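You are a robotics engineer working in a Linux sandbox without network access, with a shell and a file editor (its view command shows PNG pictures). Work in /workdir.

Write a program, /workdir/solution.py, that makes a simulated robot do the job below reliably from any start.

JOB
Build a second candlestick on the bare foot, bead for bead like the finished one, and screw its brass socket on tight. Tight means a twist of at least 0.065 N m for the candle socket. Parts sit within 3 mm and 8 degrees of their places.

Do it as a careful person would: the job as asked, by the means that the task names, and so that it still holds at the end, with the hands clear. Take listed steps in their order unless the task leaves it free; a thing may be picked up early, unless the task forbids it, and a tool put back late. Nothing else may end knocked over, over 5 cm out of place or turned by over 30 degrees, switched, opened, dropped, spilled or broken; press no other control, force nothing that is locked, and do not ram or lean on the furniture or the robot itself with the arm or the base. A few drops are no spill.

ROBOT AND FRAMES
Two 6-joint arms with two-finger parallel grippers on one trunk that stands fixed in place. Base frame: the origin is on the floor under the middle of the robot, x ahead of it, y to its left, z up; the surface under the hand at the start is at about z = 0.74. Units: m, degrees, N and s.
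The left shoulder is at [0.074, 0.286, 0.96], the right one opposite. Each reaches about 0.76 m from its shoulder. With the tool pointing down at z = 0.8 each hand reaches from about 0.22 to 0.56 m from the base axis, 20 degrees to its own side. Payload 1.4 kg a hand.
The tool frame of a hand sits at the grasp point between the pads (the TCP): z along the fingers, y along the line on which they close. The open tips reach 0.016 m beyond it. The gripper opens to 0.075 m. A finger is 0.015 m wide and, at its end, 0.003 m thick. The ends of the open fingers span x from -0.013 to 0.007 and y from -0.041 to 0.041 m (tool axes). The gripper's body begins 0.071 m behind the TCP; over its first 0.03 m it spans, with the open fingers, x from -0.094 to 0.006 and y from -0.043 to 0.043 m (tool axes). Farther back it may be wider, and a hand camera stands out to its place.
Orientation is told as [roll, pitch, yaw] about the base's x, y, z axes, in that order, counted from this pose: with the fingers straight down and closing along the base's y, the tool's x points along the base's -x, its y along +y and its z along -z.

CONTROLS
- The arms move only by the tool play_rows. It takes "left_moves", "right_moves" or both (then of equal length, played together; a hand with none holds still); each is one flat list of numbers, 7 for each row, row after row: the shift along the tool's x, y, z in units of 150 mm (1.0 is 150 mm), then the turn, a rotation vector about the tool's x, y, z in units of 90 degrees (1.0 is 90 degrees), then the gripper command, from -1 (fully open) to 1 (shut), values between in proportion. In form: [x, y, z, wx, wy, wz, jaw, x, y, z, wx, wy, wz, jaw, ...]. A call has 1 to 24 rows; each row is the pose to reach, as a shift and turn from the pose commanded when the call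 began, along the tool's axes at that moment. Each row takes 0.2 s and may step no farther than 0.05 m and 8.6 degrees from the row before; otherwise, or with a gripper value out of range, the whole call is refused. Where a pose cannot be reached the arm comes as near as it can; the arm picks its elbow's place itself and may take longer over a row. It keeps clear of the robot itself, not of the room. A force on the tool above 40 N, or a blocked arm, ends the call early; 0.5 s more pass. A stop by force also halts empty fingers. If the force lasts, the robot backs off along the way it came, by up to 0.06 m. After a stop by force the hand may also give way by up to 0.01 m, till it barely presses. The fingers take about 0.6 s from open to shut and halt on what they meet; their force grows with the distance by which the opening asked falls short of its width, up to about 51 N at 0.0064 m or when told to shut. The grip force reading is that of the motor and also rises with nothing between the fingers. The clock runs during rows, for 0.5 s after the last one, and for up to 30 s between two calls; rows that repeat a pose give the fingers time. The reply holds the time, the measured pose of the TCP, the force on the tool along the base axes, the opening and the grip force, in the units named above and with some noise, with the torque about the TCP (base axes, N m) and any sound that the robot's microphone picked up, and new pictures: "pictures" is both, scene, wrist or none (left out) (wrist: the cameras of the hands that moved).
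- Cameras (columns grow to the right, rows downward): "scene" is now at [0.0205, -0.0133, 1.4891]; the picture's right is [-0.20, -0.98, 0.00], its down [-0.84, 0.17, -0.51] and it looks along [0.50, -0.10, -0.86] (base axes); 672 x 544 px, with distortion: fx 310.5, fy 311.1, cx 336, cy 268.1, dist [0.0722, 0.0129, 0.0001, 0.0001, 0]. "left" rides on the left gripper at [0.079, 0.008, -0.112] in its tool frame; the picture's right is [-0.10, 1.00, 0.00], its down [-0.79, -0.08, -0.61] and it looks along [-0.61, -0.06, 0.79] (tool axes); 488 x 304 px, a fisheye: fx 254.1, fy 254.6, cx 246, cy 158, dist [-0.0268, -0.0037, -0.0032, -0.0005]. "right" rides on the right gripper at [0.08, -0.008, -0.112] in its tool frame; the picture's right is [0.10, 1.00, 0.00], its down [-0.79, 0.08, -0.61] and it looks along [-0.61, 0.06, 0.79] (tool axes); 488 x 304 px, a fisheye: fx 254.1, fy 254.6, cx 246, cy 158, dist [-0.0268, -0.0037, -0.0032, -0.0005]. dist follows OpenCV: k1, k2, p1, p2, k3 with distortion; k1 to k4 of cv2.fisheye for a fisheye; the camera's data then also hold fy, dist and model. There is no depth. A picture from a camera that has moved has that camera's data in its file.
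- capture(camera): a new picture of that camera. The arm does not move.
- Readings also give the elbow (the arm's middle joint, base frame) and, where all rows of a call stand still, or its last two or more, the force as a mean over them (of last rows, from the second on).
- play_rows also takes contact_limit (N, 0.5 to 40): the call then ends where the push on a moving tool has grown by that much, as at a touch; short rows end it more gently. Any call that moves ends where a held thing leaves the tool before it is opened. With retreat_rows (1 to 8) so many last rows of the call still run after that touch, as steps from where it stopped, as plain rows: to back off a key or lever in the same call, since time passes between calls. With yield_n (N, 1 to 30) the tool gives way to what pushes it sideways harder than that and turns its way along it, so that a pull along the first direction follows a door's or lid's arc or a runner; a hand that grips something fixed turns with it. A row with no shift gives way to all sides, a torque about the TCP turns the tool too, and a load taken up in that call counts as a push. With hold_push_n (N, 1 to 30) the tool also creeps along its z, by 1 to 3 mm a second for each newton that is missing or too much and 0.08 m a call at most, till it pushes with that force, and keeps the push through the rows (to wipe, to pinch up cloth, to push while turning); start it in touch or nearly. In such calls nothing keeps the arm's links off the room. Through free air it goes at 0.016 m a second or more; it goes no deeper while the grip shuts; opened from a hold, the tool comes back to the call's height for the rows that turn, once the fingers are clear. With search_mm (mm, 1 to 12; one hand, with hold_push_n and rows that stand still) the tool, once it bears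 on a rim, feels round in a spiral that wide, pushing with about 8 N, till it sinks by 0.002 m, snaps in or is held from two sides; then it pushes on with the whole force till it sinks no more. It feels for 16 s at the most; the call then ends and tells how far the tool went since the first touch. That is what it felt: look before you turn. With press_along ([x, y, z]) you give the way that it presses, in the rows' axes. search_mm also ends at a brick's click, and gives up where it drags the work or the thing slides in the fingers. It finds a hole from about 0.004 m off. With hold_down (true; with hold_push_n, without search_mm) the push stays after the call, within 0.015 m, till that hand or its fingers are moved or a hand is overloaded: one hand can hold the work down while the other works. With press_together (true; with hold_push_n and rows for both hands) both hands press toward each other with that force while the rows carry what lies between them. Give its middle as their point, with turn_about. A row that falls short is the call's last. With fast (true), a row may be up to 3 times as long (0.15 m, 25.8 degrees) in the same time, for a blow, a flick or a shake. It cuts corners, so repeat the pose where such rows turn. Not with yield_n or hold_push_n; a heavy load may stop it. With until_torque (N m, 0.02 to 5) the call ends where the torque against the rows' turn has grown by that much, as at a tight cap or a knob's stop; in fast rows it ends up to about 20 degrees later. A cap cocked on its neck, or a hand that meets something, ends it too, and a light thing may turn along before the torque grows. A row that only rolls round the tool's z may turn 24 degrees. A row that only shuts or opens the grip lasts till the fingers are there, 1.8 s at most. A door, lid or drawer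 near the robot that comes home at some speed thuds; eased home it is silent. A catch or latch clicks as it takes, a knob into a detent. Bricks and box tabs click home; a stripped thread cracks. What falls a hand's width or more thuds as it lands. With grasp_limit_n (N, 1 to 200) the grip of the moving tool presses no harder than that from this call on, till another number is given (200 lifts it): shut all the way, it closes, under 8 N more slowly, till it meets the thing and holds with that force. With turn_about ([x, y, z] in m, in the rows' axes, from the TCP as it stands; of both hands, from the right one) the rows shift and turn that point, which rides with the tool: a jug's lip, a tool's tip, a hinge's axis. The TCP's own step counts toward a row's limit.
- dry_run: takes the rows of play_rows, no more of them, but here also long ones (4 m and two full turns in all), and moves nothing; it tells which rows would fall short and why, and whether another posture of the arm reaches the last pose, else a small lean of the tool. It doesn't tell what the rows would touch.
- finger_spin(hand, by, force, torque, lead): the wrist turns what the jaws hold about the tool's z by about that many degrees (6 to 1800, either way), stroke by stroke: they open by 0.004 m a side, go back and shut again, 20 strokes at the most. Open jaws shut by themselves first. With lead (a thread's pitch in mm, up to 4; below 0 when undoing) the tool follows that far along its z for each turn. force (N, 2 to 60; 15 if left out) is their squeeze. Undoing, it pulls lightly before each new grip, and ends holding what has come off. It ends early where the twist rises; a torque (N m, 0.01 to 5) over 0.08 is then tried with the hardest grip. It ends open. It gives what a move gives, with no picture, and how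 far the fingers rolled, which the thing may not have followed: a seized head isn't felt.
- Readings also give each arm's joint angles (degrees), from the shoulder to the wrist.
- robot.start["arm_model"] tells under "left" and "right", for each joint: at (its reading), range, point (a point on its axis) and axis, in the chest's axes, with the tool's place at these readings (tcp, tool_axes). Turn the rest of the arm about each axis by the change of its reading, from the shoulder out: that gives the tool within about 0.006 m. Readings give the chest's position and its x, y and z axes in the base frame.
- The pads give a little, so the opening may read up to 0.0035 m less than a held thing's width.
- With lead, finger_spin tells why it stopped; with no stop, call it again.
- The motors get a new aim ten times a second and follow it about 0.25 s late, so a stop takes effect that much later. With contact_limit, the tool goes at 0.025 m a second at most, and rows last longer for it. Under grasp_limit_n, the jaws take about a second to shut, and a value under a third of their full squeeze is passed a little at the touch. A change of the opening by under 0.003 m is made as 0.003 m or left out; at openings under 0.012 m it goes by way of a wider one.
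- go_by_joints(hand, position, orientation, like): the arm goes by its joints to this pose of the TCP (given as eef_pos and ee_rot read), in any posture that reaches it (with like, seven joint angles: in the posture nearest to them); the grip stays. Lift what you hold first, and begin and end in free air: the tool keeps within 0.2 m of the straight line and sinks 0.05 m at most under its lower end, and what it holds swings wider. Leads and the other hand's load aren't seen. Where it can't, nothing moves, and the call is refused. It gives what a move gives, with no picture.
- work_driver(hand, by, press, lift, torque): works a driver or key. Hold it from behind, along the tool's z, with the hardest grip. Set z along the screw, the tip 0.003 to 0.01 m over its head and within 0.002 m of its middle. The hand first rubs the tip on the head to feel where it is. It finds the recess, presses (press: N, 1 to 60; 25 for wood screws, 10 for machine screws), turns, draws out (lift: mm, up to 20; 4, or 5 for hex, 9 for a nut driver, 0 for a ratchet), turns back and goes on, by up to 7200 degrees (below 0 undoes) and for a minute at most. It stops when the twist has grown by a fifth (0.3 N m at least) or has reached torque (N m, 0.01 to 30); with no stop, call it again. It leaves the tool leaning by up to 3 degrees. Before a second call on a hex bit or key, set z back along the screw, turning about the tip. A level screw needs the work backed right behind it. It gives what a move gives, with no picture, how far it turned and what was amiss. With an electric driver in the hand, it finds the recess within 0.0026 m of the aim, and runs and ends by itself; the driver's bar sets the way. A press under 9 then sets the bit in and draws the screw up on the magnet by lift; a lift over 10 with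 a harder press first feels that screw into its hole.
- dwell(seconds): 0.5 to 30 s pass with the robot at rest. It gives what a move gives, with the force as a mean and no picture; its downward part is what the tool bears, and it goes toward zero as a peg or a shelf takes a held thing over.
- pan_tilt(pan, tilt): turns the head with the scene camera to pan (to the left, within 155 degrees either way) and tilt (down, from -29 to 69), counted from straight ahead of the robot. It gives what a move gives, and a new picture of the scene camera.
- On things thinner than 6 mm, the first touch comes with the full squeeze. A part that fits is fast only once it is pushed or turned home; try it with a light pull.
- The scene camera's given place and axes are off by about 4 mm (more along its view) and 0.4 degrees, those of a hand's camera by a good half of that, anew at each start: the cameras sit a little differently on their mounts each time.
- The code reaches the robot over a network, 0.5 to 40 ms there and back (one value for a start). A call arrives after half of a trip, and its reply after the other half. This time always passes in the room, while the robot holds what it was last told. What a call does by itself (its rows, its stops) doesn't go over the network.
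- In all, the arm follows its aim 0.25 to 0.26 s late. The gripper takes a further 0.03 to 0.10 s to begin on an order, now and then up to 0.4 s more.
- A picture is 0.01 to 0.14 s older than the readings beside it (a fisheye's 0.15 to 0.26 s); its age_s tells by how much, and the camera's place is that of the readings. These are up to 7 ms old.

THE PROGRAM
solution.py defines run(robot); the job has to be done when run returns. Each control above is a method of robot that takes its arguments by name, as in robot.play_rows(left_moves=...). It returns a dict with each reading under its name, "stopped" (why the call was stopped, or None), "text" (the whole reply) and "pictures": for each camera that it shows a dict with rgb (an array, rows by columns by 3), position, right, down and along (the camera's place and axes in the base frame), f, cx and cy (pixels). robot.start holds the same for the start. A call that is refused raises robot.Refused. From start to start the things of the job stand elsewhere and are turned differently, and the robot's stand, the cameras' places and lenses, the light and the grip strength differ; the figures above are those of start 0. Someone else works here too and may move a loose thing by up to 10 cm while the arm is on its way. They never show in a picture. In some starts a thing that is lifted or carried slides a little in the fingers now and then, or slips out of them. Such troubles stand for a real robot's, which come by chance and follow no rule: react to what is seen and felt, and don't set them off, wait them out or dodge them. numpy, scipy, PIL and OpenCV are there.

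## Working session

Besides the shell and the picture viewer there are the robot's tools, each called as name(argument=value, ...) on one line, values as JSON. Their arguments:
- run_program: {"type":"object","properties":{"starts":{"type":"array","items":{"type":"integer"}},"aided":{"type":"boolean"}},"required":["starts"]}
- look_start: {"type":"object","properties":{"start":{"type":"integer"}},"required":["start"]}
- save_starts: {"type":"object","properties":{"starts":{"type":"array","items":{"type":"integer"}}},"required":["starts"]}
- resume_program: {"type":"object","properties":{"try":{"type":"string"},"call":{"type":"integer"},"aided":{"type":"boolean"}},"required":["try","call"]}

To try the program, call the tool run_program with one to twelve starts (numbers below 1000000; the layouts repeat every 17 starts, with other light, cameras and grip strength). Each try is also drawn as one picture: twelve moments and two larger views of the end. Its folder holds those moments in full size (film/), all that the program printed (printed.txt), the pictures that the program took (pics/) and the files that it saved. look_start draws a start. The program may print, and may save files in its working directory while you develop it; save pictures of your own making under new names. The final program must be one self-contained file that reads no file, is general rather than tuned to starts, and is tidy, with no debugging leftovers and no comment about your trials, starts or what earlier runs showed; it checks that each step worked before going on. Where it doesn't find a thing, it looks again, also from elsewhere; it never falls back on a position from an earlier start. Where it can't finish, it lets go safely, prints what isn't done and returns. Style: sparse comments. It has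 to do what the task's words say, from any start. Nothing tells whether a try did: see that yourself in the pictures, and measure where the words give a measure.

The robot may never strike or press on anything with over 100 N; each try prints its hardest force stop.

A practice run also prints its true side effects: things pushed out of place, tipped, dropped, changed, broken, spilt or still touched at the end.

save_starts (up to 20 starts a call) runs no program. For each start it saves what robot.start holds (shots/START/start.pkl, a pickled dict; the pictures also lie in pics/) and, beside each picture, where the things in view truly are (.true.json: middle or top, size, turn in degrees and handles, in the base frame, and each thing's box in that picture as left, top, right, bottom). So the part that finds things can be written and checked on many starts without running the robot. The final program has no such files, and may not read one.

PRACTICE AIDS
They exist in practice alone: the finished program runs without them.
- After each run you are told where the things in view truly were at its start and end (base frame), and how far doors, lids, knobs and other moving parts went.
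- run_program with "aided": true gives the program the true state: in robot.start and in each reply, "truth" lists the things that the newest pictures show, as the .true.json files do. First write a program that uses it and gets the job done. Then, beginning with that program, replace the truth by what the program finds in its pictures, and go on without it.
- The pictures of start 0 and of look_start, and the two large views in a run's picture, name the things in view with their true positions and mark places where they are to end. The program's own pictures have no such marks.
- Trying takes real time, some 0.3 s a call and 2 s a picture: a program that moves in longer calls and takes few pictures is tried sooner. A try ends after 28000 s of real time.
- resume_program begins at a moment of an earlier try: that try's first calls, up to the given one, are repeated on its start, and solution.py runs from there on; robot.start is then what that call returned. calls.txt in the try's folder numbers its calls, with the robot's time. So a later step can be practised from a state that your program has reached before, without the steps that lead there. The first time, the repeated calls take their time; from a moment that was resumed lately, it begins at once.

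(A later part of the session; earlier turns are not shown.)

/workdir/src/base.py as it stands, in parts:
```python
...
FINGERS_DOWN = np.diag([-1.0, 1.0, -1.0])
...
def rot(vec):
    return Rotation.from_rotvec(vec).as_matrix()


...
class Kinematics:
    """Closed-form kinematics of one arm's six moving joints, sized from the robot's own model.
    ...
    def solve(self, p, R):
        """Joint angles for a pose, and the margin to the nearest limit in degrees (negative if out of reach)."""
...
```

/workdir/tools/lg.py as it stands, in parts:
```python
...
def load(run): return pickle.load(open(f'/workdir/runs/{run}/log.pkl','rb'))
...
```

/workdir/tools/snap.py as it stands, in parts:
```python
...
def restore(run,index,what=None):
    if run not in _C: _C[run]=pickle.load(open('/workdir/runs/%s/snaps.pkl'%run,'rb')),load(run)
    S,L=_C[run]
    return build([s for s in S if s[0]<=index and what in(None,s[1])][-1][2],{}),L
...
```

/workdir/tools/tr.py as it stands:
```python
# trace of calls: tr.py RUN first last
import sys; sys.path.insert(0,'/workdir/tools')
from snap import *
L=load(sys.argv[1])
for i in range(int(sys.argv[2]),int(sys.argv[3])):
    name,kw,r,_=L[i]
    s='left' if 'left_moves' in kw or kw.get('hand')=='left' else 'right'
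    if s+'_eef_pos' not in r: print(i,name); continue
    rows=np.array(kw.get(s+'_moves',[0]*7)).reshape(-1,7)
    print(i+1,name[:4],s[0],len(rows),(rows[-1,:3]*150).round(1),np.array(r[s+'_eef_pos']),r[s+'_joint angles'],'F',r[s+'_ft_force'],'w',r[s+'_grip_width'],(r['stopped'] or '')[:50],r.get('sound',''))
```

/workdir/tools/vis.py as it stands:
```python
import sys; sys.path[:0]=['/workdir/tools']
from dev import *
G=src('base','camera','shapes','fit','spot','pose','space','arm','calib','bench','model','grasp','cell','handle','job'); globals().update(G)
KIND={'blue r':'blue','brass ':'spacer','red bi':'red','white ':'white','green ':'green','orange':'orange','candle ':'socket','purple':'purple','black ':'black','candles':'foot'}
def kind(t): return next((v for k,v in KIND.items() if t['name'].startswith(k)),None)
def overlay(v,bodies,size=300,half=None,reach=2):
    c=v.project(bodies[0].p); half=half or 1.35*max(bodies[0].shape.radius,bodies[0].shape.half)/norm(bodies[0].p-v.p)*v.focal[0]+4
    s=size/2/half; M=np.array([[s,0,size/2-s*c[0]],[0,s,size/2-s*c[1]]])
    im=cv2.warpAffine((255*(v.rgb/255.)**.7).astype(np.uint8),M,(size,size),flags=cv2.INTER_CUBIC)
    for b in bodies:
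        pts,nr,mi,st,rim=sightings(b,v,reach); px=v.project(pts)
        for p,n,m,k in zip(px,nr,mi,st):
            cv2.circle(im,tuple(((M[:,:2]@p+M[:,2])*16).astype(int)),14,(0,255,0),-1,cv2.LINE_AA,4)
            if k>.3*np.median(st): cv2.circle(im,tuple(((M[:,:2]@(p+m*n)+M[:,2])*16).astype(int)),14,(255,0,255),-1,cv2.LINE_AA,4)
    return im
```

run_program(starts=[9,10,11,12,13,14,15,16], aided=true)

```text
start 9: the program ran to its end; ended at 1668 s after 862 calls; force stops 0; side effects: none; picture: runs/026_start9/film.png
truly, at the start (base frame, m): candlestick foot middle [0.341, -0.056, 0.832], turned 161.0 degrees; blue round bead middle [0.444, -0.352, 0.754], turned 163.0 degrees; brass spacer bead middle [0.347, -0.155, 0.752], turned -103.0 degrees; red bicone bead middle [0.468, -0.01, 0.762], turned -102.0 degrees; white disc bead middle [0.389, 0.038, 0.756], turned -94.0 degrees; green barrel bead middle [0.478, -0.186, 0.764], turned 1.0 degrees; brass spacer bead middle [0.454, -0.132, 0.755], turned 117.0 degrees; orange round bead middle [0.56, -0.143, 0.761], turned -29.0 degrees; candle socket middle [0.568, 0.043, 0.769], turned -156.0 degrees; purple round bead middle [0.39, -0.258, 0.764], turned -94.0 degrees; blue project board middle [0.466, -0.051, 0.745], turned -94.0 degrees; black barrel bead middle [0.473, 0.049, 0.764], turned -94.0 degrees; finished candlestick middle [0.532, 0.135, 0.848], turned -94.0 degrees
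truly, at the end (base frame, m): candlestick foot middle [0.303, 0.125, 0.824], turned -159.0 degrees; blue round bead middle [0.304, 0.125, 0.776], turned -102.0 degrees; brass spacer bead middle [0.304, 0.126, 0.795], turned 40.0 degrees; red bicone bead middle [0.303, 0.126, 0.813], turned -4.0 degrees; white disc bead middle [0.304, 0.126, 0.831], turned -107.0 degrees; green barrel bead middle [0.432, -0.421, 0.751], turned 71.0 degrees; brass spacer bead middle [0.454, -0.132, 0.755], turned 117.0 degrees; orange round bead middle [0.56, -0.143, 0.761], turned -29.0 degrees; candle socket middle [0.568, 0.043, 0.769], turned -156.0 degrees; purple round bead middle [0.39, -0.258, 0.764], turned -94.0 degrees
Not done: the socket is not tight, and still to go on are green, spacer, orange, socket.

start 10: the program ran to its end; ended at 1239 s after 522 calls; force stops 0; side effects: none; picture: runs/026_start10/film.png
truly, at the start (base frame, m): candlestick foot middle [0.503, -0.124, 0.834], turned 160.0 degrees; blue round bead middle [0.311, -0.156, 0.764], turned -149.0 degrees; brass spacer bead middle [0.363, 0.001, 0.755], turned -44.0 degrees; red bicone bead middle [0.293, -0.222, 0.752], turned -69.0 degrees; white disc bead middle [0.458, -0.018, 0.756], turned -65.0 degrees; green barrel bead middle [0.374, -0.149, 0.764], turned 177.0 degrees; brass spacer bead middle [0.489, -0.264, 0.755], turned -60.0 degrees; orange round bead middle [0.355, 0.165, 0.761], turned 101.0 degrees; candle socket middle [0.3, -0.039, 0.76], turned -59.0 degrees; purple round bead middle [0.352, -0.256, 0.764], turned -92.0 degrees; black barrel bead middle [0.422, 0.054, 0.764], turned -92.0 degrees; finished candlestick middle [0.476, 0.142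, 0.848], turned -92.0 degrees; blue project board middle [0.419, -0.046, 0.745], turned -92.0 degrees
truly, at the end (base frame, m): candlestick foot middle [0.25, 0.115, 0.824], turned 177.0 degrees; blue round bead middle [0.25, 0.115, 0.776], turned -49.0 degrees; brass spacer bead middle [0.25, 0.116, 0.795], turned -69.0 degrees; red bicone bead middle [0.25, 0.117, 0.813], turned -8.0 degrees; white disc bead middle [0.251, 0.115, 0.831], turned -89.0 degrees; green barrel bead middle [0.25, 0.116, 0.851], turned -154.0 degrees; brass spacer bead middle [0.25, 0.115, 0.87], turned -26.0 degrees; orange round bead middle [0.251, 0.115, 0.887], turned 115.0 degrees; candle socket middle [0.25, 0.115, 0.917], turned -15.0 degrees; purple round bead middle [0.352, -0.256, 0.764], turned -92.0 degrees
The candlestick is built and its socket is tight.

start 11: the program ran to its end; ended at 1363 s after 546 calls; force stops 0; side effects: none; picture: runs/026_start11/film.png
truly, at the start (base frame, m): candlestick foot middle [0.433, -0.126, 0.834], turned -17.0 degrees; blue round bead middle [0.403, 0.135, 0.764], turned -28.0 degrees; brass spacer bead middle [0.3, 0.255, 0.755], turned 11.0 degrees; red bicone bead middle [0.416, 0.039, 0.762], turned 53.0 degrees; white disc bead middle [0.296, 0.197, 0.756], turned -93.0 degrees; green barrel bead middle [0.295, -0.067, 0.764], turned 109.0 degrees; brass spacer bead middle [0.302, -0.022, 0.755], turned 90.0 degrees; orange round bead middle [0.27, 0.057, 0.761], turned 35.0 degrees; candle socket middle [0.269, 0.141, 0.769], turned -4.0 degrees; finished candlestick middle [0.409, 0.22, 0.848], turned -93.0 degrees; black barrel bead middle [0.352, 0.133, 0.764], turned -93.0 degrees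; blue project board middle [0.346, 0.034, 0.745], turned -93.0 degrees; purple round bead middle [0.274, -0.175, 0.764], turned -93.0 degrees
truly, at the end (base frame, m): candlestick foot middle [0.367, -0.14, 0.834], turned -20.0 degrees; blue round bead middle [0.367, -0.14, 0.786], turned 39.0 degrees; brass spacer bead middle [0.367, -0.14, 0.88], turned -99.0 degrees; red bicone bead middle [0.367, -0.141, 0.823], turned 42.0 degrees; white disc bead middle [0.367, -0.14, 0.841], turned -146.0 degrees; green barrel bead middle [0.366, -0.14, 0.861], turned 146.0 degrees; brass spacer bead middle [0.367, -0.14, 0.805], turned 77.0 degrees; orange round bead middle [0.366, -0.14, 0.897], turned 26.0 degrees; candle socket middle [0.367, -0.14, 0.927], turned 101.0 degrees; finished candlestick middle [0.409, 0.221, 0.848], turned -93.0 degrees; purple round bead middle [0.275, -0.174, 0.764], turned -93.0 degrees; black barrel bead middle [0.352, 0.134, 0.764], turned -93.0 degrees
The candlestick is built and its socket is tight.

start 12: the program ran to its end; ended at 1438 s after 602 calls; force stops 0; side effects: none; picture: runs/026_start12/film.png
truly, at the start (base frame, m): candlestick foot middle [0.432, 0.265, 0.832], turned -82.0 degrees; blue round bead middle [0.423, -0.051, 0.764], turned -143.0 degrees; brass spacer bead middle [0.4, 0.005, 0.751], turned -170.0 degrees; red bicone bead middle [0.435, 0.144, 0.762], turned 42.0 degrees; white disc bead middle [0.472, 0.087, 0.756], turned 102.0 degrees; green barrel bead middle [0.633, 0.052, 0.751], turned -178.0 degrees; brass spacer bead middle [0.51, -0.038, 0.755], turned -13.0 degrees; orange round bead middle [0.615, -0.086, 0.761], turned 162.0 degrees; candle socket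 middle [0.576, -0.196, 0.769], turned 7.0 degrees; finished candlestick middle [0.572, 0.182, 0.848], turned -92.0 degrees; black barrel bead middle [0.517, 0.093, 0.764], turned -92.0 degrees; purple round bead middle [0.447, -0.217, 0.764], turned -92.0 degrees; blue project board middle [0.514, -0.007, 0.745], turned -92.0 degrees
truly, at the end (base frame, m): candlestick foot middle [0.346, 0.218, 0.824], turned -154.0 degrees; blue round bead middle [0.346, 0.218, 0.776], turned 118.0 degrees; brass spacer bead middle [0.346, 0.217, 0.795], turned 163.0 degrees; red bicone bead middle [0.345, 0.218, 0.813], turned 34.0 degrees; white disc bead middle [0.346, 0.219, 0.831], turned 62.0 degrees; green barrel bead middle [0.346, 0.217, 0.851], turned 96.0 degrees; brass spacer bead middle [0.346, 0.217, 0.87], turned -23.0 degrees; orange round bead middle [0.346, 0.217, 0.887], turned 171.0 degrees; candle socket middle [0.346, 0.218, 0.917], turned 104.0 degrees; purple round bead middle [0.447, -0.217, 0.764], turned -92.0 degrees
The candlestick is built and its socket is tight.

start 13: the program ran to its end; ended at 1410 s after 585 calls; force stops 0; side effects: none; picture: runs/026_start13/film.png
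truly, at the start (base frame, m): candlestick foot middle [0.394, 0.033, 0.834], turned -2.0 degrees; blue round bead middle [0.267, 0.125, 0.764], turned -78.0 degrees; brass spacer bead middle [0.256, 0.048, 0.75], turned -133.0 degrees; red bicone bead middle [0.477, -0.165, 0.762], turned -8.0 degrees; white disc bead middle [0.287, 0.242, 0.756], turned -87.0 degrees; green barrel bead middle [0.277, -0.206, 0.754], turned -174.0 degrees; brass spacer bead middle [0.277, -0.13, 0.752], turned -138.0 degrees; orange round bead middle [0.317, -0.073, 0.761], turned -101.0 degrees; candle socket middle [0.416, -0.192, 0.769], turned 21.0 degrees; finished candlestick middle [0.41, 0.219, 0.848], turned -85.0 degrees; black barrel bead middle [0.366, 0.124, 0.764], turned -85.0 degrees; purple round bead middle [0.333, -0.192, 0.764], turned -85.0 degrees; blue project board middle [0.375, 0.025, 0.745], turned -85.0 degrees
truly, at the end (base frame, m): candlestick foot middle [0.348, -0.36, 0.824], turned -63.0 degrees; blue round bead middle [0.348, -0.361, 0.776], turned -179.0 degrees; brass spacer bead middle [0.348, -0.361, 0.795], turned -144.0 degrees; red bicone bead middle [0.348, -0.361, 0.813], turned -43.0 degrees; white disc bead middle [0.347, -0.36, 0.831], turned -102.0 degrees; green barrel bead middle [0.347, -0.36, 0.851], turned 155.0 degrees; brass spacer bead middle [0.347, -0.36, 0.87], turned -87.0 degrees; orange round bead middle [0.347, -0.36, 0.887], turned -160.0 degrees; candle socket middle [0.348, -0.36, 0.917], turned 53.0 degrees; purple round bead middle [0.333, -0.192, 0.764], turned -85.0 degrees; finished candlestick middle [0.41, 0.219, 0.848], turned -85.0 degrees
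The candlestick is built and its socket is tight.

start 14: the program ran to its end; ended at 1424 s after 577 calls; force stops 0; side effects: none; picture: runs/026_start14/film.png
truly, at the start (base frame, m): candlestick foot middle [0.576, -0.045, 0.834], turned 79.0 degrees; blue round bead middle [0.277, -0.207, 0.757], turned 83.0 degrees; brass spacer bead middle [0.396, 0.109, 0.755], turned 121.0 degrees; red bicone bead middle [0.398, -0.04, 0.762], turned 155.0 degrees; white disc bead middle [0.381, -0.174, 0.756], turned 102.0 degrees; green barrel bead middle [0.475, -0.215, 0.764], turned 85.0 degrees; brass spacer bead middle [0.442, -0.152, 0.755], turned -85.0 degrees; orange round bead middle [0.577, -0.229, 0.761], turned 69.0 degrees; candle socket middle [0.508, -0.161, 0.769], turned -68.0 degrees; purple round bead middle [0.421, -0.284, 0.764], turned -88.0 degrees; black barrel bead middle [0.47, 0.03, 0.764], turned -88.0 degrees; blue project board middle [0.473, -0.07, 0.745], turned -88.0 degrees; finished candlestick middle [0.518, 0.122, 0.848], turned -88.0 degrees
truly, at the end (base frame, m): candlestick foot middle [0.312, 0.221, 0.824], turned 113.0 degrees; blue round bead middle [0.312, 0.22, 0.776], turned -122.0 degrees; brass spacer bead middle [0.313, 0.22, 0.795], turned 150.0 degrees; red bicone bead middle [0.313, 0.22, 0.813], turned -129.0 degrees; white disc bead middle [0.312, 0.221, 0.831], turned -24.0 degrees; green barrel bead middle [0.311, 0.221, 0.851], turned -124.0 degrees; brass spacer bead middle [0.311, 0.22, 0.87], turned -6.0 degrees; orange round bead middle [0.311, 0.22, 0.887], turned 134.0 degrees; candle socket middle [0.312, 0.221, 0.917], turned 51.0 degrees; purple round bead middle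 [0.421, -0.284, 0.764], turned -88.0 degrees
The candlestick is built and its socket is tight.

start 15: the program ran to its end; ended at 1006 s after 422 calls; force stops 0; side effects: none; picture: runs/026_start15/film.png
truly, at the start (base frame, m): candlestick foot middle [0.597, 0.08, 0.834], turned 90.0 degrees; blue round bead middle [0.36, 0.262, 0.754], turned -57.0 degrees; brass spacer bead middle [0.401, 0.137, 0.751], turned 135.0 degrees; red bicone bead middle [0.395, 0.027, 0.752], turned -148.0 degrees; white disc bead middle [0.427, 0.204, 0.756], turned -113.0 degrees; green barrel bead middle [0.608, -0.134, 0.764], turned -14.0 degrees; brass spacer bead middle [0.582, 0.159, 0.755], turned 60.0 degrees; orange round bead middle [0.461, 0.05, 0.761], turned 21.0 degrees; candle socket middle [0.517, -0.134, 0.769], turned -128.0 degrees; purple round bead middle [0.455, -0.165, 0.764], turned -90.0 degrees; finished candlestick middle [0.567, 0.237, 0.848], turned -90.0 degrees; black barrel bead middle [0.515, 0.147, 0.764], turned -90.0 degrees; blue project board middle [0.515, 0.047, 0.745], turned -90.0 degrees
truly, at the end (base frame, m): candlestick foot middle [0.366, -0.245, 0.824], turned 51.0 degrees; blue round bead middle [0.365, -0.246, 0.776], turned -137.0 degrees; brass spacer bead middle [0.366, -0.245, 0.795], turned 135.0 degrees; red bicone bead middle [0.365, -0.246, 0.813], turned -145.0 degrees; white disc bead middle [0.365, -0.245, 0.831], turned -157.0 degrees; green barrel bead middle [0.366, -0.245, 0.851], turned -27.0 degrees; brass spacer bead middle [0.582, 0.159, 0.755], turned 60.0 degrees; orange round bead middle [0.461, 0.05, 0.761], turned 21.0 degrees; candle socket middle [0.517, -0.134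, 0.769], turned -128.0 degrees; purple round bead middle [0.455, -0.165, 0.764], turned -90.0 degrees
Not done: the socket is not tight, and still to go on are spacer, orange, socket.

start 16: the program ran to its end; ended at 1279 s after 528 calls; force stops 0; side effects: none; picture: runs/026_start16/film.png
truly, at the start (base frame, m): candlestick foot middle [0.412, -0.091, 0.834], turned -89.0 degrees; blue round bead middle [0.469, -0.272, 0.764], turned 152.0 degrees; brass spacer bead middle [0.256, 0.126, 0.753], turned 50.0 degrees; red bicone bead middle [0.285, -0.214, 0.762], turned -89.0 degrees; white disc bead middle [0.462, 0.008, 0.756], turned 165.0 degrees; green barrel bead middle [0.451, -0.32, 0.764], turned -180.0 degrees; brass spacer bead middle [0.263, -0.262, 0.751], turned 99.0 degrees; orange round bead middle [0.373, -0.3, 0.761], turned 30.0 degrees; candle socket middle [0.404, -0.241, 0.769], turned 18.0 degrees; purple round bead middle [0.318, -0.306, 0.764], turned -89.0 degrees; finished candlestick middle [0.419, 0.099, 0.848], turned -89.0 degrees; black barrel bead middle [0.369, 0.008, 0.764], turned -89.0 degrees; blue project board middle [0.372, -0.092, 0.745], turned -89.0 degrees
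truly, at the end (base frame, m): candlestick foot middle [0.331, -0.099, 0.834], turned -87.0 degrees; blue round bead middle [0.33, -0.098, 0.786], turned 157.0 degrees; brass spacer bead middle [0.33, -0.099, 0.805], turned 90.0 degrees; red bicone bead middle [0.33, -0.099, 0.823], turned -66.0 degrees; white disc bead middle [0.33, -0.098, 0.841], turned -131.0 degrees; green barrel bead middle [0.33, -0.099, 0.861], turned -156.0 degrees; brass spacer bead middle [0.331, -0.099, 0.88], turned 145.0 degrees; orange round bead middle [0.33, -0.099, 0.897], turned 122.0 degrees; candle socket middle [0.331, -0.099, 0.927], turned 103.0 degrees; purple round bead middle [0.318, -0.306, 0.764], turned -89.0 degrees
The candlestick is built and its socket is tight.
```

```bash
cd /workdir; cat > tools/troubles.sh <<'EOF'
#!/bin/sh
for r in runs/$1; do echo "$r: $(grep TROUBLE $r/notes.txt | sed -E 's/^\[([0-9]+) [0-9]+s\] TROUBLE (the )?/\1 /; s/stopped in row.*hand.: //; s/; the commanded.*//; s/ +$//' | awk '{i=$1; $1=""; if ($0==p) printf ",%s", i; else printf " |%s @%s", $0, i; p=$0}' | cut -c1-700)"; done
EOF
chmod +x tools/troubles.sh; tools/troubles.sh '026*'
```

```text
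runs/026_start10:  | white part is not where it was seen @195
runs/026_start11:  | right arm was stopped: the held thing left the tool @339
runs/026_start12: 
runs/026_start13:  | fingers do not get round the spacer part @140
runs/026_start14: 
runs/026_start15:  | fingers do not get round the red part @200 | there is no way to take the spacer part @340,346,352,358,364,370,376,382,388,394,400,406,412,418,423
runs/026_start16: 
runs/026_start9:  | left arm was stopped: the held thing left the tool @73 | fingers do not get round the blue part @124,143,160,177 | green part does not go on the rod @577 | green part is not on the rod @596 | right arm cannot go straight there @638 | green part is not on the rod @657 | right arm cannot go straight there @718 | green part is not on the rod @737 | fingers do not get round the green part @758 | green part is not where it was seen @819 | fingers do not get round the green part @838
```

```bash
cd /workdir && sed -n '/^\[6[0-9] /,/^\[19[0-9] /p' runs/026_start9/notes.txt | cut -c1-125 | grep -v ' rod \[' | head -75
```

```text
[61 150s] stand [ 0.34  -0.054  0.832] 12.2116 0.7888 vs [-0.7  1.8 -0.2] t12
[61 150s] grip foot left 20 False 0.039 0.5789 5.999
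[67 166s] hover [ 0.2 -1.1  0.1] 0.887
[68 169s] homing [-0.696  0.61   0.224] [-0.  -0.   0.  -0.3  0.  -0. ]
[68 169s] at grip [ 0.696 -0.61  -0.224]
[69 171s] closed 0.0052 0.005 53.9
[71 175s] held [ 9.5 -0.2 29.9] 20.1121 0.004 [0.94, 0.93] 0.0052 vs [-0.3  0.6 -0.6] t11
[73 178s] TROUBLE the left arm was stopped: stopped in row 9 (left hand): the held thing left the tool; the commanded pose is
[80 196s] stand [ 0.335 -0.009  0.831] 9.9271 0.798 vs [-0.8  2.2  1. ] t9
[80 196s] grip foot left 20 False 0.039 0.5527 5.8722
[86 212s] hover [-0.281 -0.792 -0.084] 0.9013
[87 215s] homing [ 1.5 -0.8  0.5] [-0.1  0.   0.2  0.  -0.3  0. ]
[90 218s] homing [0.605 0.288 0.69 ] [-0.2  0.   0.2 -0.2 -0.3  0.1]
[90 218s] at grip [-0.605 -0.288 -0.69 ]
[91 221s] closed 0.0052 0.005 54.1
[93 224s] held [ 9.7 -0.2 30.9] 20.024 0.0043 [0.97, 0.97] 0.0052 vs [-0.9  1.2 -0.4] t8
[94 228s] set down 1.2899 [0.309 0.121 0.856] 0.0
[95 229s] held [ 9.7 -0.2 30.9] 20.024 0.0043 [0.95, 0.96] 0.0052 vs [-0.9  1.4 -1. ] t1
[96 232s] down [-4.8  4.5  0.5] vs [-0.6  1.1 -0.5] t2
[106 256s] stand [0.302 0.127 0.823] 0.8955 0.7931 vs [-1.2  0.7 -0.6] t0
[111 269s] examined blue 1 [ 0.443 -0.351  0.754] 0.0015 0.699 vs [-0.6  0.9  0. ] t180
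[111 269s] grip blue right 20 False 0.057 0.3925 1.5338
[114 275s] hover [0.92  0.934 0.152] 0.8406
[115 278s] homing [11.3  2.6 -0.3] [ 0.  -0.6  1.9 -0.3  0.1  0.9]
[116 279s] homing [8.5 3.3 3.3] [ 0.3 -0.6  3.  -3.1  0.2  1. ]
[117 280s] homing [3.9 1.9 2.9] [ 0.2 -0.5  2.5 -3.2  0.2  1.1]
[118 281s] homing [-3.   0.8  2.3] [ 0.1 -0.4  1.6 -3.2  0.2  1.4]
[121 284s] homing [20.2  3.9  4.9] [ 0.3 -0.5  4.2 -2.7  0.8  1.7]
[124 289s] TROUBLE the fingers do not get round the blue part 
[128 298s] examined blue 1 [ 0.444 -0.35   0.754] 0.0016 0.6866 vs [-0.4  2.1  0. ] t180
[128 298s] grip blue right 20 False 0.057 0.3926 1.4888
[131 304s] hover [ 0.471 -0.048  0.145] 0.8638
[132 306s] homing [10.4  2.5  0.5] [ 0.1 -0.2  1.3  0.2  0.3  0.8]
[135 310s] homing [18.5  1.5  5.8] [-0.1 -0.1  3.6 -2.5  0.5  1. ]
[136 311s] homing [-3.1 -0.9  2.1] [ 0.1 -0.2  1.  -2.5  0.5  1. ]
[137 312s] homing [-2.9 -2.1  2.1] [-0.1 -0.2  1.  -2.5  0.5  1.1]
[140 315s] homing [18.6  5.1  5.2] [ 0.3 -0.1  3.4 -2.   0.1  1.1]
[143 320s] TROUBLE the fingers do not get round the blue part 
[147 329s] examined blue 1 [ 0.444 -0.35   0.754] 0.0018 0.7996 vs [-0.3  2.1  0. ] t180
[147 329s] grip blue right 20 False 0.057 0.7969 1.9312
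[150 336s] hover [-0.503 -0.914  0.085] 0.8151
[151 339s] homing [3.6 5.3 2.4] [ 0.1  0.   0.9 -0.3 -0.1  0.6]
[152 340s] homing [4.1 4.6 2.3] [-0.   0.1  0.9 -0.4 -0.1  0.7]
[153 341s] homing [3.6 5.  2.5] [ 0.1  0.1  0.9 -0.4 -0.1  0.6]
[154 342s] homing [4.4 4.3 2.2] [-0.1  0.1  0.9 -0.4 -0.1  0.7]
[157 346s] homing [8.1 9.  7.4] [ 0.1  0.2  2.6 -2.2 -0.2  0.7]
[160 350s] TROUBLE the fingers do not get round the blue part 
[164 360s] examined blue 1 [ 0.445 -0.35   0.754] 0.002 0.7753 vs [-0.4  1.9  0. ] t180
[164 360s] grip blue right 20 False 0.057 0.6039 1.8019
[167 368s] hover [-0.443 -0.745  0.12 ] 0.8413
[168 372s] homing [10.8  6.6  2.6] [ 0.1 -0.1  1.9 -0.5 -0.   0.4]
[169 373s] homing [2.  0.7 0.5] [-0.1 -0.1  0.6 -0.5 -0.1  0.5]
[170 374s] homing [1.1 2.  1.4] [ 0.1 -0.1  0.9 -1.1 -0.2  0.5]
[171 375s] homing [ 1.9 -0.5  1.9] [-0.2 -0.1  1.  -1.5  0.1  0.5]
[174 378s] homing [8.6 5.2 4.4] [ 0.  -0.   2.2 -1.9 -0.2  0.5]
[177 383s] TROUBLE the fingers do not get round the blue part 
[181 393s] examined blue 1 [ 0.443 -0.351  0.754] 0.0014 0.7876 vs [-1.7  1.2  0. ] t180
[181 393s] grip blue right 20 False 0.057 0.8021 2.1201
[184 401s] hover [1.4 0.3 0.2] 0.8572
[185 405s] homing [11.9 -7.7  2.4] [ 0.2 -0.   1.7  0.3  0.1  0.6]
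[186 406s] homing [ 6.8 -4.   1.4] [ 0.2 -0.   1.   0.   0.1  0.5]
[189 409s] homing [ 6.5 -6.6  5.8] [ 0.   0.   2.3 -2.1  0.8  0.5]
[190 410s] homing [-4.7  1.9  2.4] [ 0.  -0.   0.5 -2.   0.9  0.5]
```

View /workdir/runs/026_start9/film.png

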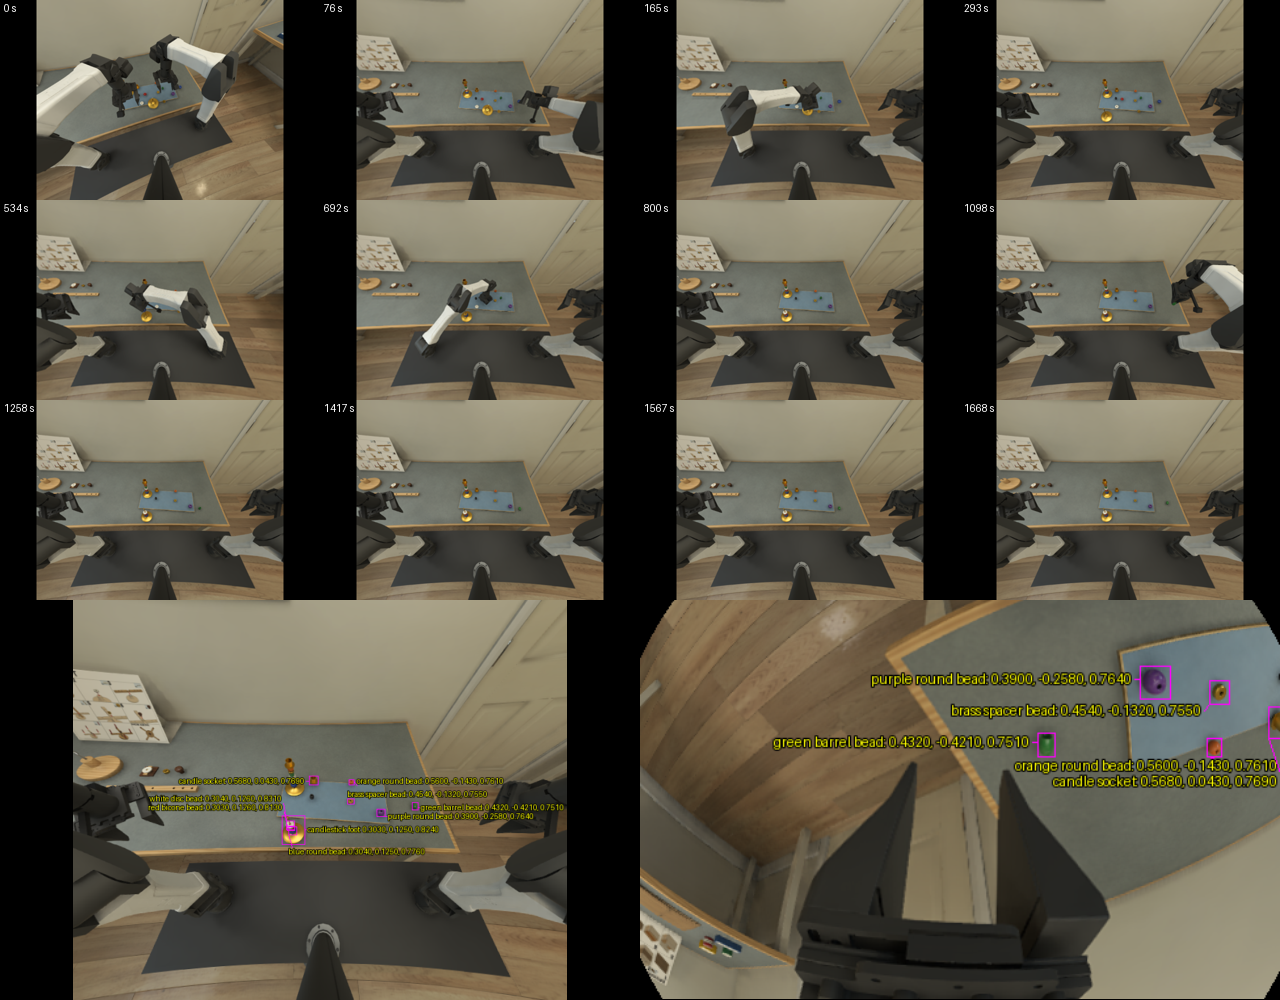

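```bash
cd /workdir && cat > tools/aims.py <<'EOF'
# aim minus reading per call: aims.py RUN side first last
import sys; sys.path.insert(0,'/workdir/tools')
from snap import *
def aims(run,side):
    L=load(run); kin=Kinematics(L[0][2],side); out=[]; pose=None
    for i,(name,kw,r,_) in enumerate(L):
        if name=='go_by_joints' and kw['hand']==side:
            pose=np.array(kw['position']),Rotation.from_euler('xyz',kw['orientation'],degrees=True).as_matrix()@FINGERS_DOWN
        if name=='play_rows' and side+'_moves' in kw:
            rows=np.array(kw[side+'_moves']).reshape(-1,7)
            P=[(pose[0]+pose[1]@w[:3]*.15,pose[1]@rot(w[3:6]*math.pi/2)) for w in rows]; pose=P[-1]
            out.append((i+1,np.array([kin.solve(*p)[0] for p in P]),np.delete(np.array(r[side+'_joint angles']),2),r))
    return out,kin
if __name__=='__main__':
    out,kin=aims(sys.argv[1],sys.argv[2]); last=None
    for i,A,q,r in out:
        if int(sys.argv[3])<=i<=int(sys.argv[4]): print(i,len(A),'aim',A[-1].round(1),'aim-q',(A[-1]-q).round(1),'dq',(q-last).round(1))
        last=q
    job,L=restore(sys.argv[1],int(sys.argv[4])); print(job.arms[sys.argv[2]=='right'].friction.round(2))
EOF
python3 tools/aims.py 026_start9 right 108 142
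```

```text
110 24 aim [ -9.7  29.1 118.   15.4  71.3 -54. ] aim-q [ 0.3  0.5  2.8 -1.8 -1.1  0.2] dq [ 37.1  33.9  11.7 -53.3 -14.  -36.6]
111 1 aim [ -9.7  29.1 118.   15.4  71.3 -54. ] aim-q [ 0.3  0.5  2.8 -1.8 -1.   0.2] dq [ 0.   0.   0.   0.  -0.1  0. ]
112 3 aim [ -9.7  29.1 118.   15.4  71.3 -54. ] aim-q [ 0.3  0.5  2.6 -1.3 -1.   0.3] dq [ 0.   0.   0.2 -0.5  0.  -0.1]
113 14 aim [ -6.5  20.3 121.   13.6  91.  -10.9] aim-q [ 0.5 -2.4  2.2 -1.1  1.6  1.7] dq [ 3.  -5.9  3.4 -2.  17.1 41.7]
114 1 aim [ -6.5  20.3 121.   13.6  91.  -10.9] aim-q [ 0.5 -2.4  2.2 -1.1  1.5  1.6] dq [0.  0.  0.  0.  0.1 0.1]
115 11 aim [ -5.8  32.5 117.2   6.3  91.3 -10.2] aim-q [ 0.5  0.7  0.7 -1.4  1.3  1.7] dq [ 0.7  9.1 -2.3 -7.   0.5  0.6]
116 3 aim [ -6.5  31.2 116.4  11.7  89.8 -11.7] aim-q [ 0.1 -0.5  1.   1.1  0.1  0.4] dq [-0.3 -0.1 -1.1  2.9 -0.3 -0.2]
117 3 aim [ -6.7  29.  119.3  10.6  89.7 -11.8] aim-q [-0.  -2.5  3.1 -0.1 -0.   0.4] dq [-0.1 -0.2  0.8  0.1  0.  -0.1]
118 3 aim [ -6.6  29.  119.3  10.7  89.7 -11.9] aim-q [-0.  -2.5  2.4 -0.   0.   0.5] dq [ 0.1  0.   0.7  0.   0.  -0.2]
119 3 aim [ -6.6  31.1 116.7   8.8  87.8 -12.2] aim-q [ 0.  -0.5  1.  -1.5 -1.   0.5] dq [ 0.   0.1 -1.2 -0.4 -0.9 -0.3]
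120 3 aim [ -6.4  31.1 115.6   8.8  90.7 -11.4] aim-q [ 0.2 -0.5  0.6 -1.3  1.6  1.2] dq [ 0.   0.  -0.7 -0.2  0.3  0.1]
121 3 aim [ -6.7  31.1 114.9   8.8  90.9 -12.4] aim-q [-0.  -0.5  0.7 -1.3  1.6  0.3] dq [-0.1  0.  -0.8  0.   0.2 -0.1]
122 4 aim [ -6.7  31.1 114.1  10.1  89.1 -12.4] aim-q [-0.1 -0.5  0.8  0.   0.1  0.3] dq [ 0.1  0.  -0.9  0.  -0.3  0. ]
123 4 aim [ -6.7  31.1 114.1  10.1  89.1 -12.4] aim-q [-0.1 -0.5  0.8  0.   0.1  0.3] dq [0. 0. 0. 0. 0. 0.]
124 9 aim [ -7.6  21.  115.9  18.2  87.4 -13.6] aim-q [-0.5 -2.6  2.5  1.4 -0.8  0.5] dq [-0.5 -8.   0.1  6.7 -0.8 -1.4]
125 14 aim [-48.   -8.3 103.6  72.8  85.6 -17.5] aim-q [-0.6 -2.5 -0.3  2.9 -0.2  0.2] dq [-40.3 -29.4  -9.5  53.1  -2.4  -3.6]
127 20 aim [-13.4  36.8 100.   24.2  81.8 -35.8] aim-q [ 0.1  0.4  1.2 -1.5 -0.8 -0.1] dq [ 33.9  42.2  -5.1 -44.2  -3.2 -18. ]
128 1 aim [-13.4  36.8 100.   24.2  81.8 -35.8] aim-q [-0.   0.4  1.2 -1.5 -0.8 -0.1] dq [0.1 0.  0.  0.  0.  0. ]
129 3 aim [-13.4  36.8 100.   24.2  81.8 -35.8] aim-q [-0.   0.4  1.3 -1.5 -0.8 -0.1] dq [ 0.   0.  -0.1  0.   0.   0. ]
130 10 aim [ -6.5  20.  121.2  13.5  91.1 -10.7] aim-q [ 0.5 -2.5  2.  -0.8  1.6  1.6] dq [  6.4 -13.9  20.5 -11.4   6.9  23.4]
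131 1 aim [ -6.5  20.  121.2  13.5  91.1 -10.7] aim-q [ 0.5 -2.5  1.9 -0.8  1.6  1.6] dq [0.  0.  0.1 0.  0.  0. ]
132 12 aim [ -5.9  32.3 117.4   6.4  91.4 -10.2] aim-q [ 0.5  0.9  0.3 -0.9  1.6  1.8] dq [ 0.6  8.9 -2.2 -7.   0.3  0.3]
133 3 aim [ -6.6  30.7 117.2  11.2  88.1 -11.7] aim-q [-0.1 -0.5  0.8  1.  -1.1  0.5] dq [-0.1 -0.2 -0.7  2.9 -0.6 -0.2]
134 3 aim [ -6.3  30.7 116.5   8.8  89.5 -11.9] aim-q [ 0.2 -0.5  1.1 -1.4  0.2  0.4] dq [ 0.   0.  -1.   0.   0.1 -0.1]
135 3 aim [ -6.7  30.7 115.5   8.8  89.4 -10.9] aim-q [-0.1 -0.5  0.7 -1.2  0.1  1.3] dq [-0.1  0.  -0.6 -0.2  0.   0.1]
136 3 aim [ -6.4  30.6 119.5  10.1  89.4 -11.9] aim-q [ 0.1 -0.7  2.   0.1  0.1  0.3] dq [0.1 0.1 2.7 0.  0.  0. ]
137 3 aim [ -6.6  30.7 119.5  10.1  89.4 -11.9] aim-q [-0.1 -0.6  2.   0.1  0.1  0.4] dq [ 0.   0.   0.   0.   0.  -0.1]
138 3 aim [ -6.4  30.7 117.6   8.2  91.3 -12. ] aim-q [ 0.2 -0.6  1.  -1.5  1.6  0.3] dq [-0.1  0.  -0.9 -0.3  0.4  0. ]
139 3 aim [ -6.7  30.7 116.7   8.2  91.3 -12. ] aim-q [-0.  -0.5  1.1 -1.4  1.4  0.3] dq [-0.1 -0.1 -1.  -0.1  0.2  0. ]
140 3 aim [ -6.7  30.6 115.7   8.2  89.8 -12. ] aim-q [ 0.  -0.6  0.7 -1.2  0.1  0.3] dq [ 0.   0.  -0.6 -0.2 -0.2  0. ]
141 3 aim [ -6.8  30.6 115.1   9.5  89.8 -12. ] aim-q [-0.1 -0.6  0.6  0.1  0.1  0.3] dq [ 0.   0.  -0.5  0.   0.   0. ]
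142 4 aim [ -6.8  30.6 115.1   9.5  89.8 -12. ] aim-q [-0.1 -0.6  0.6  0.1  0.1  0.3] dq [0. 0. 0. 0. 0. 0.]
[[ 0.38  0.15  1.08  1.28  1.37  0.95]
 [-0.43 -0.92 -1.02 -0.78 -1.12 -0.28]]
```

```bash
cd /workdir && cat > scratch/a1.py <<'EOF'
import sys; sys.path.insert(0,'/workdir/tools')
from aims import *
import re,collections
out,kin=aims('026_start9','right')
for i,A,q,r in out:
    if i<60 and len(A)>1:
        extra=[l for l in r['text'].split('\n') if not re.match(r'(time|left_|right_|chest|head|right joints allow|left joints allow)',l)]
        print(i,len(A),q.round(0),(A[-1]-q).round(1),np.sign(A[-1]-A[max(-6,-len(A))]).astype(int),r['right_ft_force'],extra)
EOF
python3 scratch/a1.py | cut -c1-330; python3 tools/tr.py 026_start9 109 121 | cut -c50-200
```

```text
5 15 [-47.  -7. 105.  72.  87. -17.] [-0.6 -1.   0.7 -1.4 -1.3 -1.1] [-1 -1  1 -1 -1 -1] [2.6, -2.6, 2.4] []
28 15 [-11.   5. 135.  19.  60. -18.] [ 0.6  0.9  0.7 -1.3 -1.3 -0.5] [ 1  1  1 -1 -1 -1] [0.0, -2.0, 2.9] []
30 19 [  0.  -1. 139.  16.  65. -78.] [ 0.4 -1.3  0.7 -1.2  1.  -0.7] [ 1 -1  1 -1  1 -1] [4.5, -1.5, -0.9] []
32 23 [-17.  -9. 148.   2.  75.   5.] [-0.4 -1.1  0.8 -1.4  1.   0.5] [-1 -1  1 -1  1  1] [4.3, -1.0, -0.6] []
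34 14 [ 19.  -3. 119.  47. 100.  28.] [ 0.5  1.5 -1.6  1.3  1.3  0.5] [ 1  1 -1  1  1  1] [-4.4, -2.8, -2.4] []
36 15 [ 1. 42. 79. 69. 61. 23.] [-0.4  1.5 -0.8  1.  -1.2 -0.5] [-1  1 -1  1 -1 -1] [-7.1, 0.7, -0.8] []
38 22 [  2.  51.  67.  34.  62. -42.] [ 0.4  1.9 -1.4 -1.2  1.  -1. ] [ 1  1 -1 -1  1 -1] [-7.4, -0.3, 0.5] []
40 17 [   0.   47.   66.   74.   54. -104.] [-0.4 -2.3 -0.7  0.8 -1.3 -0.5] [-1 -1 -1  1 -1 -1] [0.6, 1.3, -3.0] []
42 22 [  6.  59.  56.  68. 117. -55.] [ 0.5  1.8 -1.3 -0.7  1.1  0.7] [ 1  1 -1 -1  1  1] [-9.0, -2.0, 0.1] []
44 24 [42. 34. 62. 56. 94. 37.] [-0.1  1.7 -1.3  0.7  0.6  0.6] [ 1  1 -1  1  1  1] [-3.5, -2.2, -0.8] []
45 7 [ 54.  45.  54.  66. 106.  64.] [ 0.5  1.3 -0.6  1.1  1.5  1. ] [ 1  1 -1  1  1  1] [-3.3, -7.8, -2.6] []
48 24 [-29.   3.  95.  69.  90.  -0.] [-0.  -1.4  1.   1.3 -1.5 -1.4] [-1 -1  1  1 -1 -1] [4.3, -1.2, 1.7] []
49 4 [-48.  -7. 105.  71.  87. -17.] [-0.4 -1.3  0.9  1.3 -1.3 -0.9] [-1 -1  1  1 -1 -1] [4.3, -1.9, 1.7] []
57 24 [ 60.   3. 119.  37. 123.  56.] [ 0.5  1.   1.2 -2.3  1.6 -0.8] [ 1  1  1 -1  1  1] [-0.7, -0.8, 2.4] []
58 2 [ 60.   3. 119.  37. 123.  56.] [ 0.5  0.9  1.2 -1.8  1.4 -0.6] [0 0 0 0 0 0] [-0.2, -0.2, 2.6] []
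 0.791] [-10.0, 28.6, 0.0, 115.2, 17.2, 72.4, -54.2] F [0.1, -0.4, 2.2] w 0.0751  
10.0, 28.6, 0.0, 115.2, 17.2, 72.3, -54.2] F [-0.3, -1.1, 2.2] w 0.0751  
10.0, 28.6, 0.0, 115.4, 16.7, 72.3, -54.3] F [1.1, 0.5, 1.8] w 0.0571  
 0.812] [-7.0, 22.7, 0.0, 118.8, 14.7, 89.4, -12.6] F [4.2, -2.0, -1.3] w 0.0571  
7.0, 22.7, 0.0, 118.8, 14.7, 89.5, -12.5] F [5.2, -2.7, -1.4] w 0.0571  
771] [-6.3, 31.8, 0.0, 116.5, 7.7, 90.0, -11.9] F [-4.9, -0.3, 2.8] w 0.0571  
0.773] [-6.6, 31.7, 0.0, 115.4, 10.6, 89.7, -12.1] F [-3.2, 0.8, -1.4] w 0.0571  
7 ] [-6.7, 31.5, 0.0, 116.2, 10.7, 89.7, -12.2] F [4.9, -0.5, -1.6] w 0.0571  
68] [-6.6, 31.5, 0.0, 116.9, 10.7, 89.7, -12.4] F [4.0, 0.2, -1.5] w 0.0571  
0.772] [-6.6, 31.6, 0.0, 115.7, 10.3, 88.8, -12.7] F [-3.2, 0.5, 0.4] w 0.0571  
76] [-6.6, 31.6, 0.0, 115.0, 10.1, 89.1, -12.6] F [-2.5, 0.0, 0.7] w 0.0571  
79] [-6.7, 31.6, 0.0, 114.2, 10.1, 89.3, -12.7] F [-2.7, 0.4, 0.1] w 0.0571  
```

```bash
cd /workdir && sed -n '/^\[5[5-9][0-9] /,/^\[66[0-9] /p' runs/026_start9/notes.txt | grep -vE ' rod \[|homing|miss ' | cut -c1-125 | head -40; grep -A1 -B7 'get round' runs/026_start13/notes.txt runs/026_start15/notes.txt | cut -c24-140; grep -m1 -B1 'no way to take' runs/026_start15/notes.txt
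```

```text
[552 1049s] held [3.  0.1 8.7] 20.5311 0.001 [0.76, 0.78] 0.0203 vs [-1.3  2.2  1.3] t7
[552 1049s] dipped [7.5 9.9 8.3] true [ 7. 11.  8.] t7/0
[556 1060s] held [3.  0.1 8.7] 20.5311 0.001 [0.75, 0.75] 0.0203 vs [-1.7  1.3  2. ] t3
[560 1064s] held [3.  0.1 8.7] 20.5311 0.001 [0.61, 0.55] 0.0203 vs [-1.6  1.3  1.6] t7
[564 1068s] held [3.  0.1 8.7] 20.5311 0.001 [0.62, 0.53] 0.0203 vs [-0.6  1.4  1.4] t3
[568 1072s] held [3.  0.1 8.7] 20.5311 0.001 [0.63, 0.55] 0.0203 vs [-1.7  1.8  1.5] t2
[574 1082s] held [3.  0.1 8.7] 20.5311 0.001 [0.77, 0.75] 0.0203 vs [-2.2  2.   1.9] t8
[574 1082s] dipped [5.8 7.6 8. ] true [ 6. 10.  9.] t8/1
[577 1093s] TROUBLE the green part does not go on the rod 
[580 1099s] held [3.  0.1 8.7] 20.5311 0.001 [0.57, 0.58] 0.0203 vs [-1.3 -0.2 -0.2] t14
[581 1104s] set down 0.1529 [ 0.38  -0.34   0.763] 0.0
[582 1104s] held [3.  0.1 8.7] 20.5311 0.001 [0.65, 0.66] 0.0203 vs [-0.1  1.3 -0.1] t1
[583 1107s] down [ 2.3 -1.1  0.3] vs [2.2 1.9 0.3] t1
[591 1124s] shown [0.786 0.818 0.625 1.    0.   ]
[594 1131s] shown [0.714 0.636 0.583 1.    0.   ]
[596 1137s] shown [0.75  0.727 0.375 1.    0.   ]
[596 1137s] TROUBLE the green part is not on the rod 
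[600 1148s] examined green 1 [ 0.385 -0.343  0.754] 0.0013 0.6645 vs [-0.9 -0.2 -0. ] t0
[600 1148s] grip green right 20 False 0.046 0.6008 1.7304
[603 1156s] hover [ 0.9  1.2 -0. ] 0.678
[611 1167s] at grip [0.083 0.233 0.241]
[612 1171s] closed 0.0206 0.022 15.8
[614 1174s] held [1.2 0.1 7.3] 19.7881 -0.0053 [0.63, 0.6] 0.0206 vs [0.3 1.3 0.7] t1
[617 1183s] held [1.2 0.1 7.3] 19.7881 -0.0053 [0.68, 0.65] 0.0206 vs [-2.   1.   2.2] t2
[619 1188s] held [1.2 0.1 7.3] 19.7881 -0.0053 [0.69, 0.7] 0.0206 vs [-1.4  0.9  1.5] t0
[623 1192s] held [1.2 0.1 6.9] 10.5679 0.0087 [0.29, 0.72] 0.0206 vs [-2.1  1.4  1.2] t10
[627 1196s] held [1.2 0.1 6.9] 10.5679 0.0087 [0.7, 0.79] 0.0206 vs [-3.3  2.5  1.6] t13
[631 1201s] held [1.2 0.1 6.9] 10.5679 0.0087 [0.75, 0.73] 0.0206 vs [-3.   1.5  1.9] t13
[636 1206s] held [1.2 0.1 6.9] 10.5679 0.0087 [0.65, 0.7] 0.0206 vs [-1.5  1.5  1.4] t14
[636 1206s] dipped [14.2 26.5 37. ] true [15. 26. 39.] t14/0
[638 1210s] TROUBLE the right arm cannot go straight there 
[641 1216s] held [1.2 0.1 6.9] 10.5679 0.0087 [0.84, 0.84] 0.0206 vs [-1.7  0.8  0.4] t4
[642 1221s] set down 0.1796 [ 0.38  -0.34   0.761] 0.0
[643 1222s] held [1.2 0.1 6.9] 10.5679 0.0087 [0.8, 0.75] 0.0206 vs [-0.6  1.2 -0.2] t0
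[644 1225s] down [-2.4  1.2  0.2] vs [2.4 1.3 0.2] t0
[652 1242s] shown [0.714 0.818 0.5   1.    0.   ]
[655 1248s] shown [0.679 0.636 0.5   1.    0.   ]
[657 1253s] shown [0.571 0.636 0.667 1.    0.   ]
[657 1253s] TROUBLE the green part is not on the rod 
[662 1265s] examined green 1 [ 0.377 -0.339  0.754] 0.0011 0.6703 vs [1.3 0.8 0. ] t0
txt-[125 309s] grip spacer left -40 False 0.05 0.5801 5.5434
txt-[128 315s] hover [0.525 0.089 0.006] 0.5909
txt-[129 318s] homing [-1.8 -1.1  3.9] [-0.1  0.4  0.3 -1.   0.   0.1]
txt-[130 319s] homing [-2.7 -0.6  3.9] [-0.3  0.4  0.3 -1.   0.   0.1]
txt-[131 320s] homing [-4.9 -5.3 -0.2] [-0.   0.2 -0.5 -1.1  0.   0.1]
txt-[134 324s] homing [-4.4 -5.  -0.1] [ 0.   0.2 -0.6 -0.9  0.1  0.2]
txt-[137 327s] homing [-5.1 -4.3 -0.1] [-0.1  0.2 -0.6 -0.9  0.1  0.2]
txt:[140 332s] TROUBLE the fingers do not get round the spacer part 
txt-[147 352s] examined spacer 2 [0.255 0.05  0.75 ] 33.5536 0.4216 vs [-1.2  1.9  0.2] t29

txt-[178 414s] grip red right 0 False 0.054 0.6139 0.6662
txt-[184 433s] hover [0.812 0.017 0.032] 0.6388
txt-[185 436s] homing [-6.3  2.9 -1.2] [-0.  -0.2 -0.2 -1.2  0.1  0. ]
txt-[188 440s] homing [-5.8  3.3 -0.3] [ 0.1 -0.1 -0.2 -1.2  0.1 -0. ]
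txt-[191 443s] homing [-5.1  3.7  0.1] [ 0.2 -0.1 -0.1 -1.3  0.1  0. ]
txt-[194 446s] homing [-5.8  0.9 -0. ] [-0.  -0.1 -0.1 -1.1  0.5 -0. ]
txt-[197 450s] homing [-5.3  1.6  0.3] [ 0.  -0.1  0.  -1.2  0.4 -0. ]
txt:[200 455s] TROUBLE the fingers do not get round the red part 
txt-[207 472s] examined red 2 [0.392 0.03  0.752] 1.85 0.6151 vs [-3.1  3.2  0.2] t0
[340 764s] examined spacer 1 [0.579 0.163 0.755] 0.0007 0.807 vs [-3.2  4.1  0.5] t0
[340 764s] TROUBLE there is no way to take the spacer part 
```

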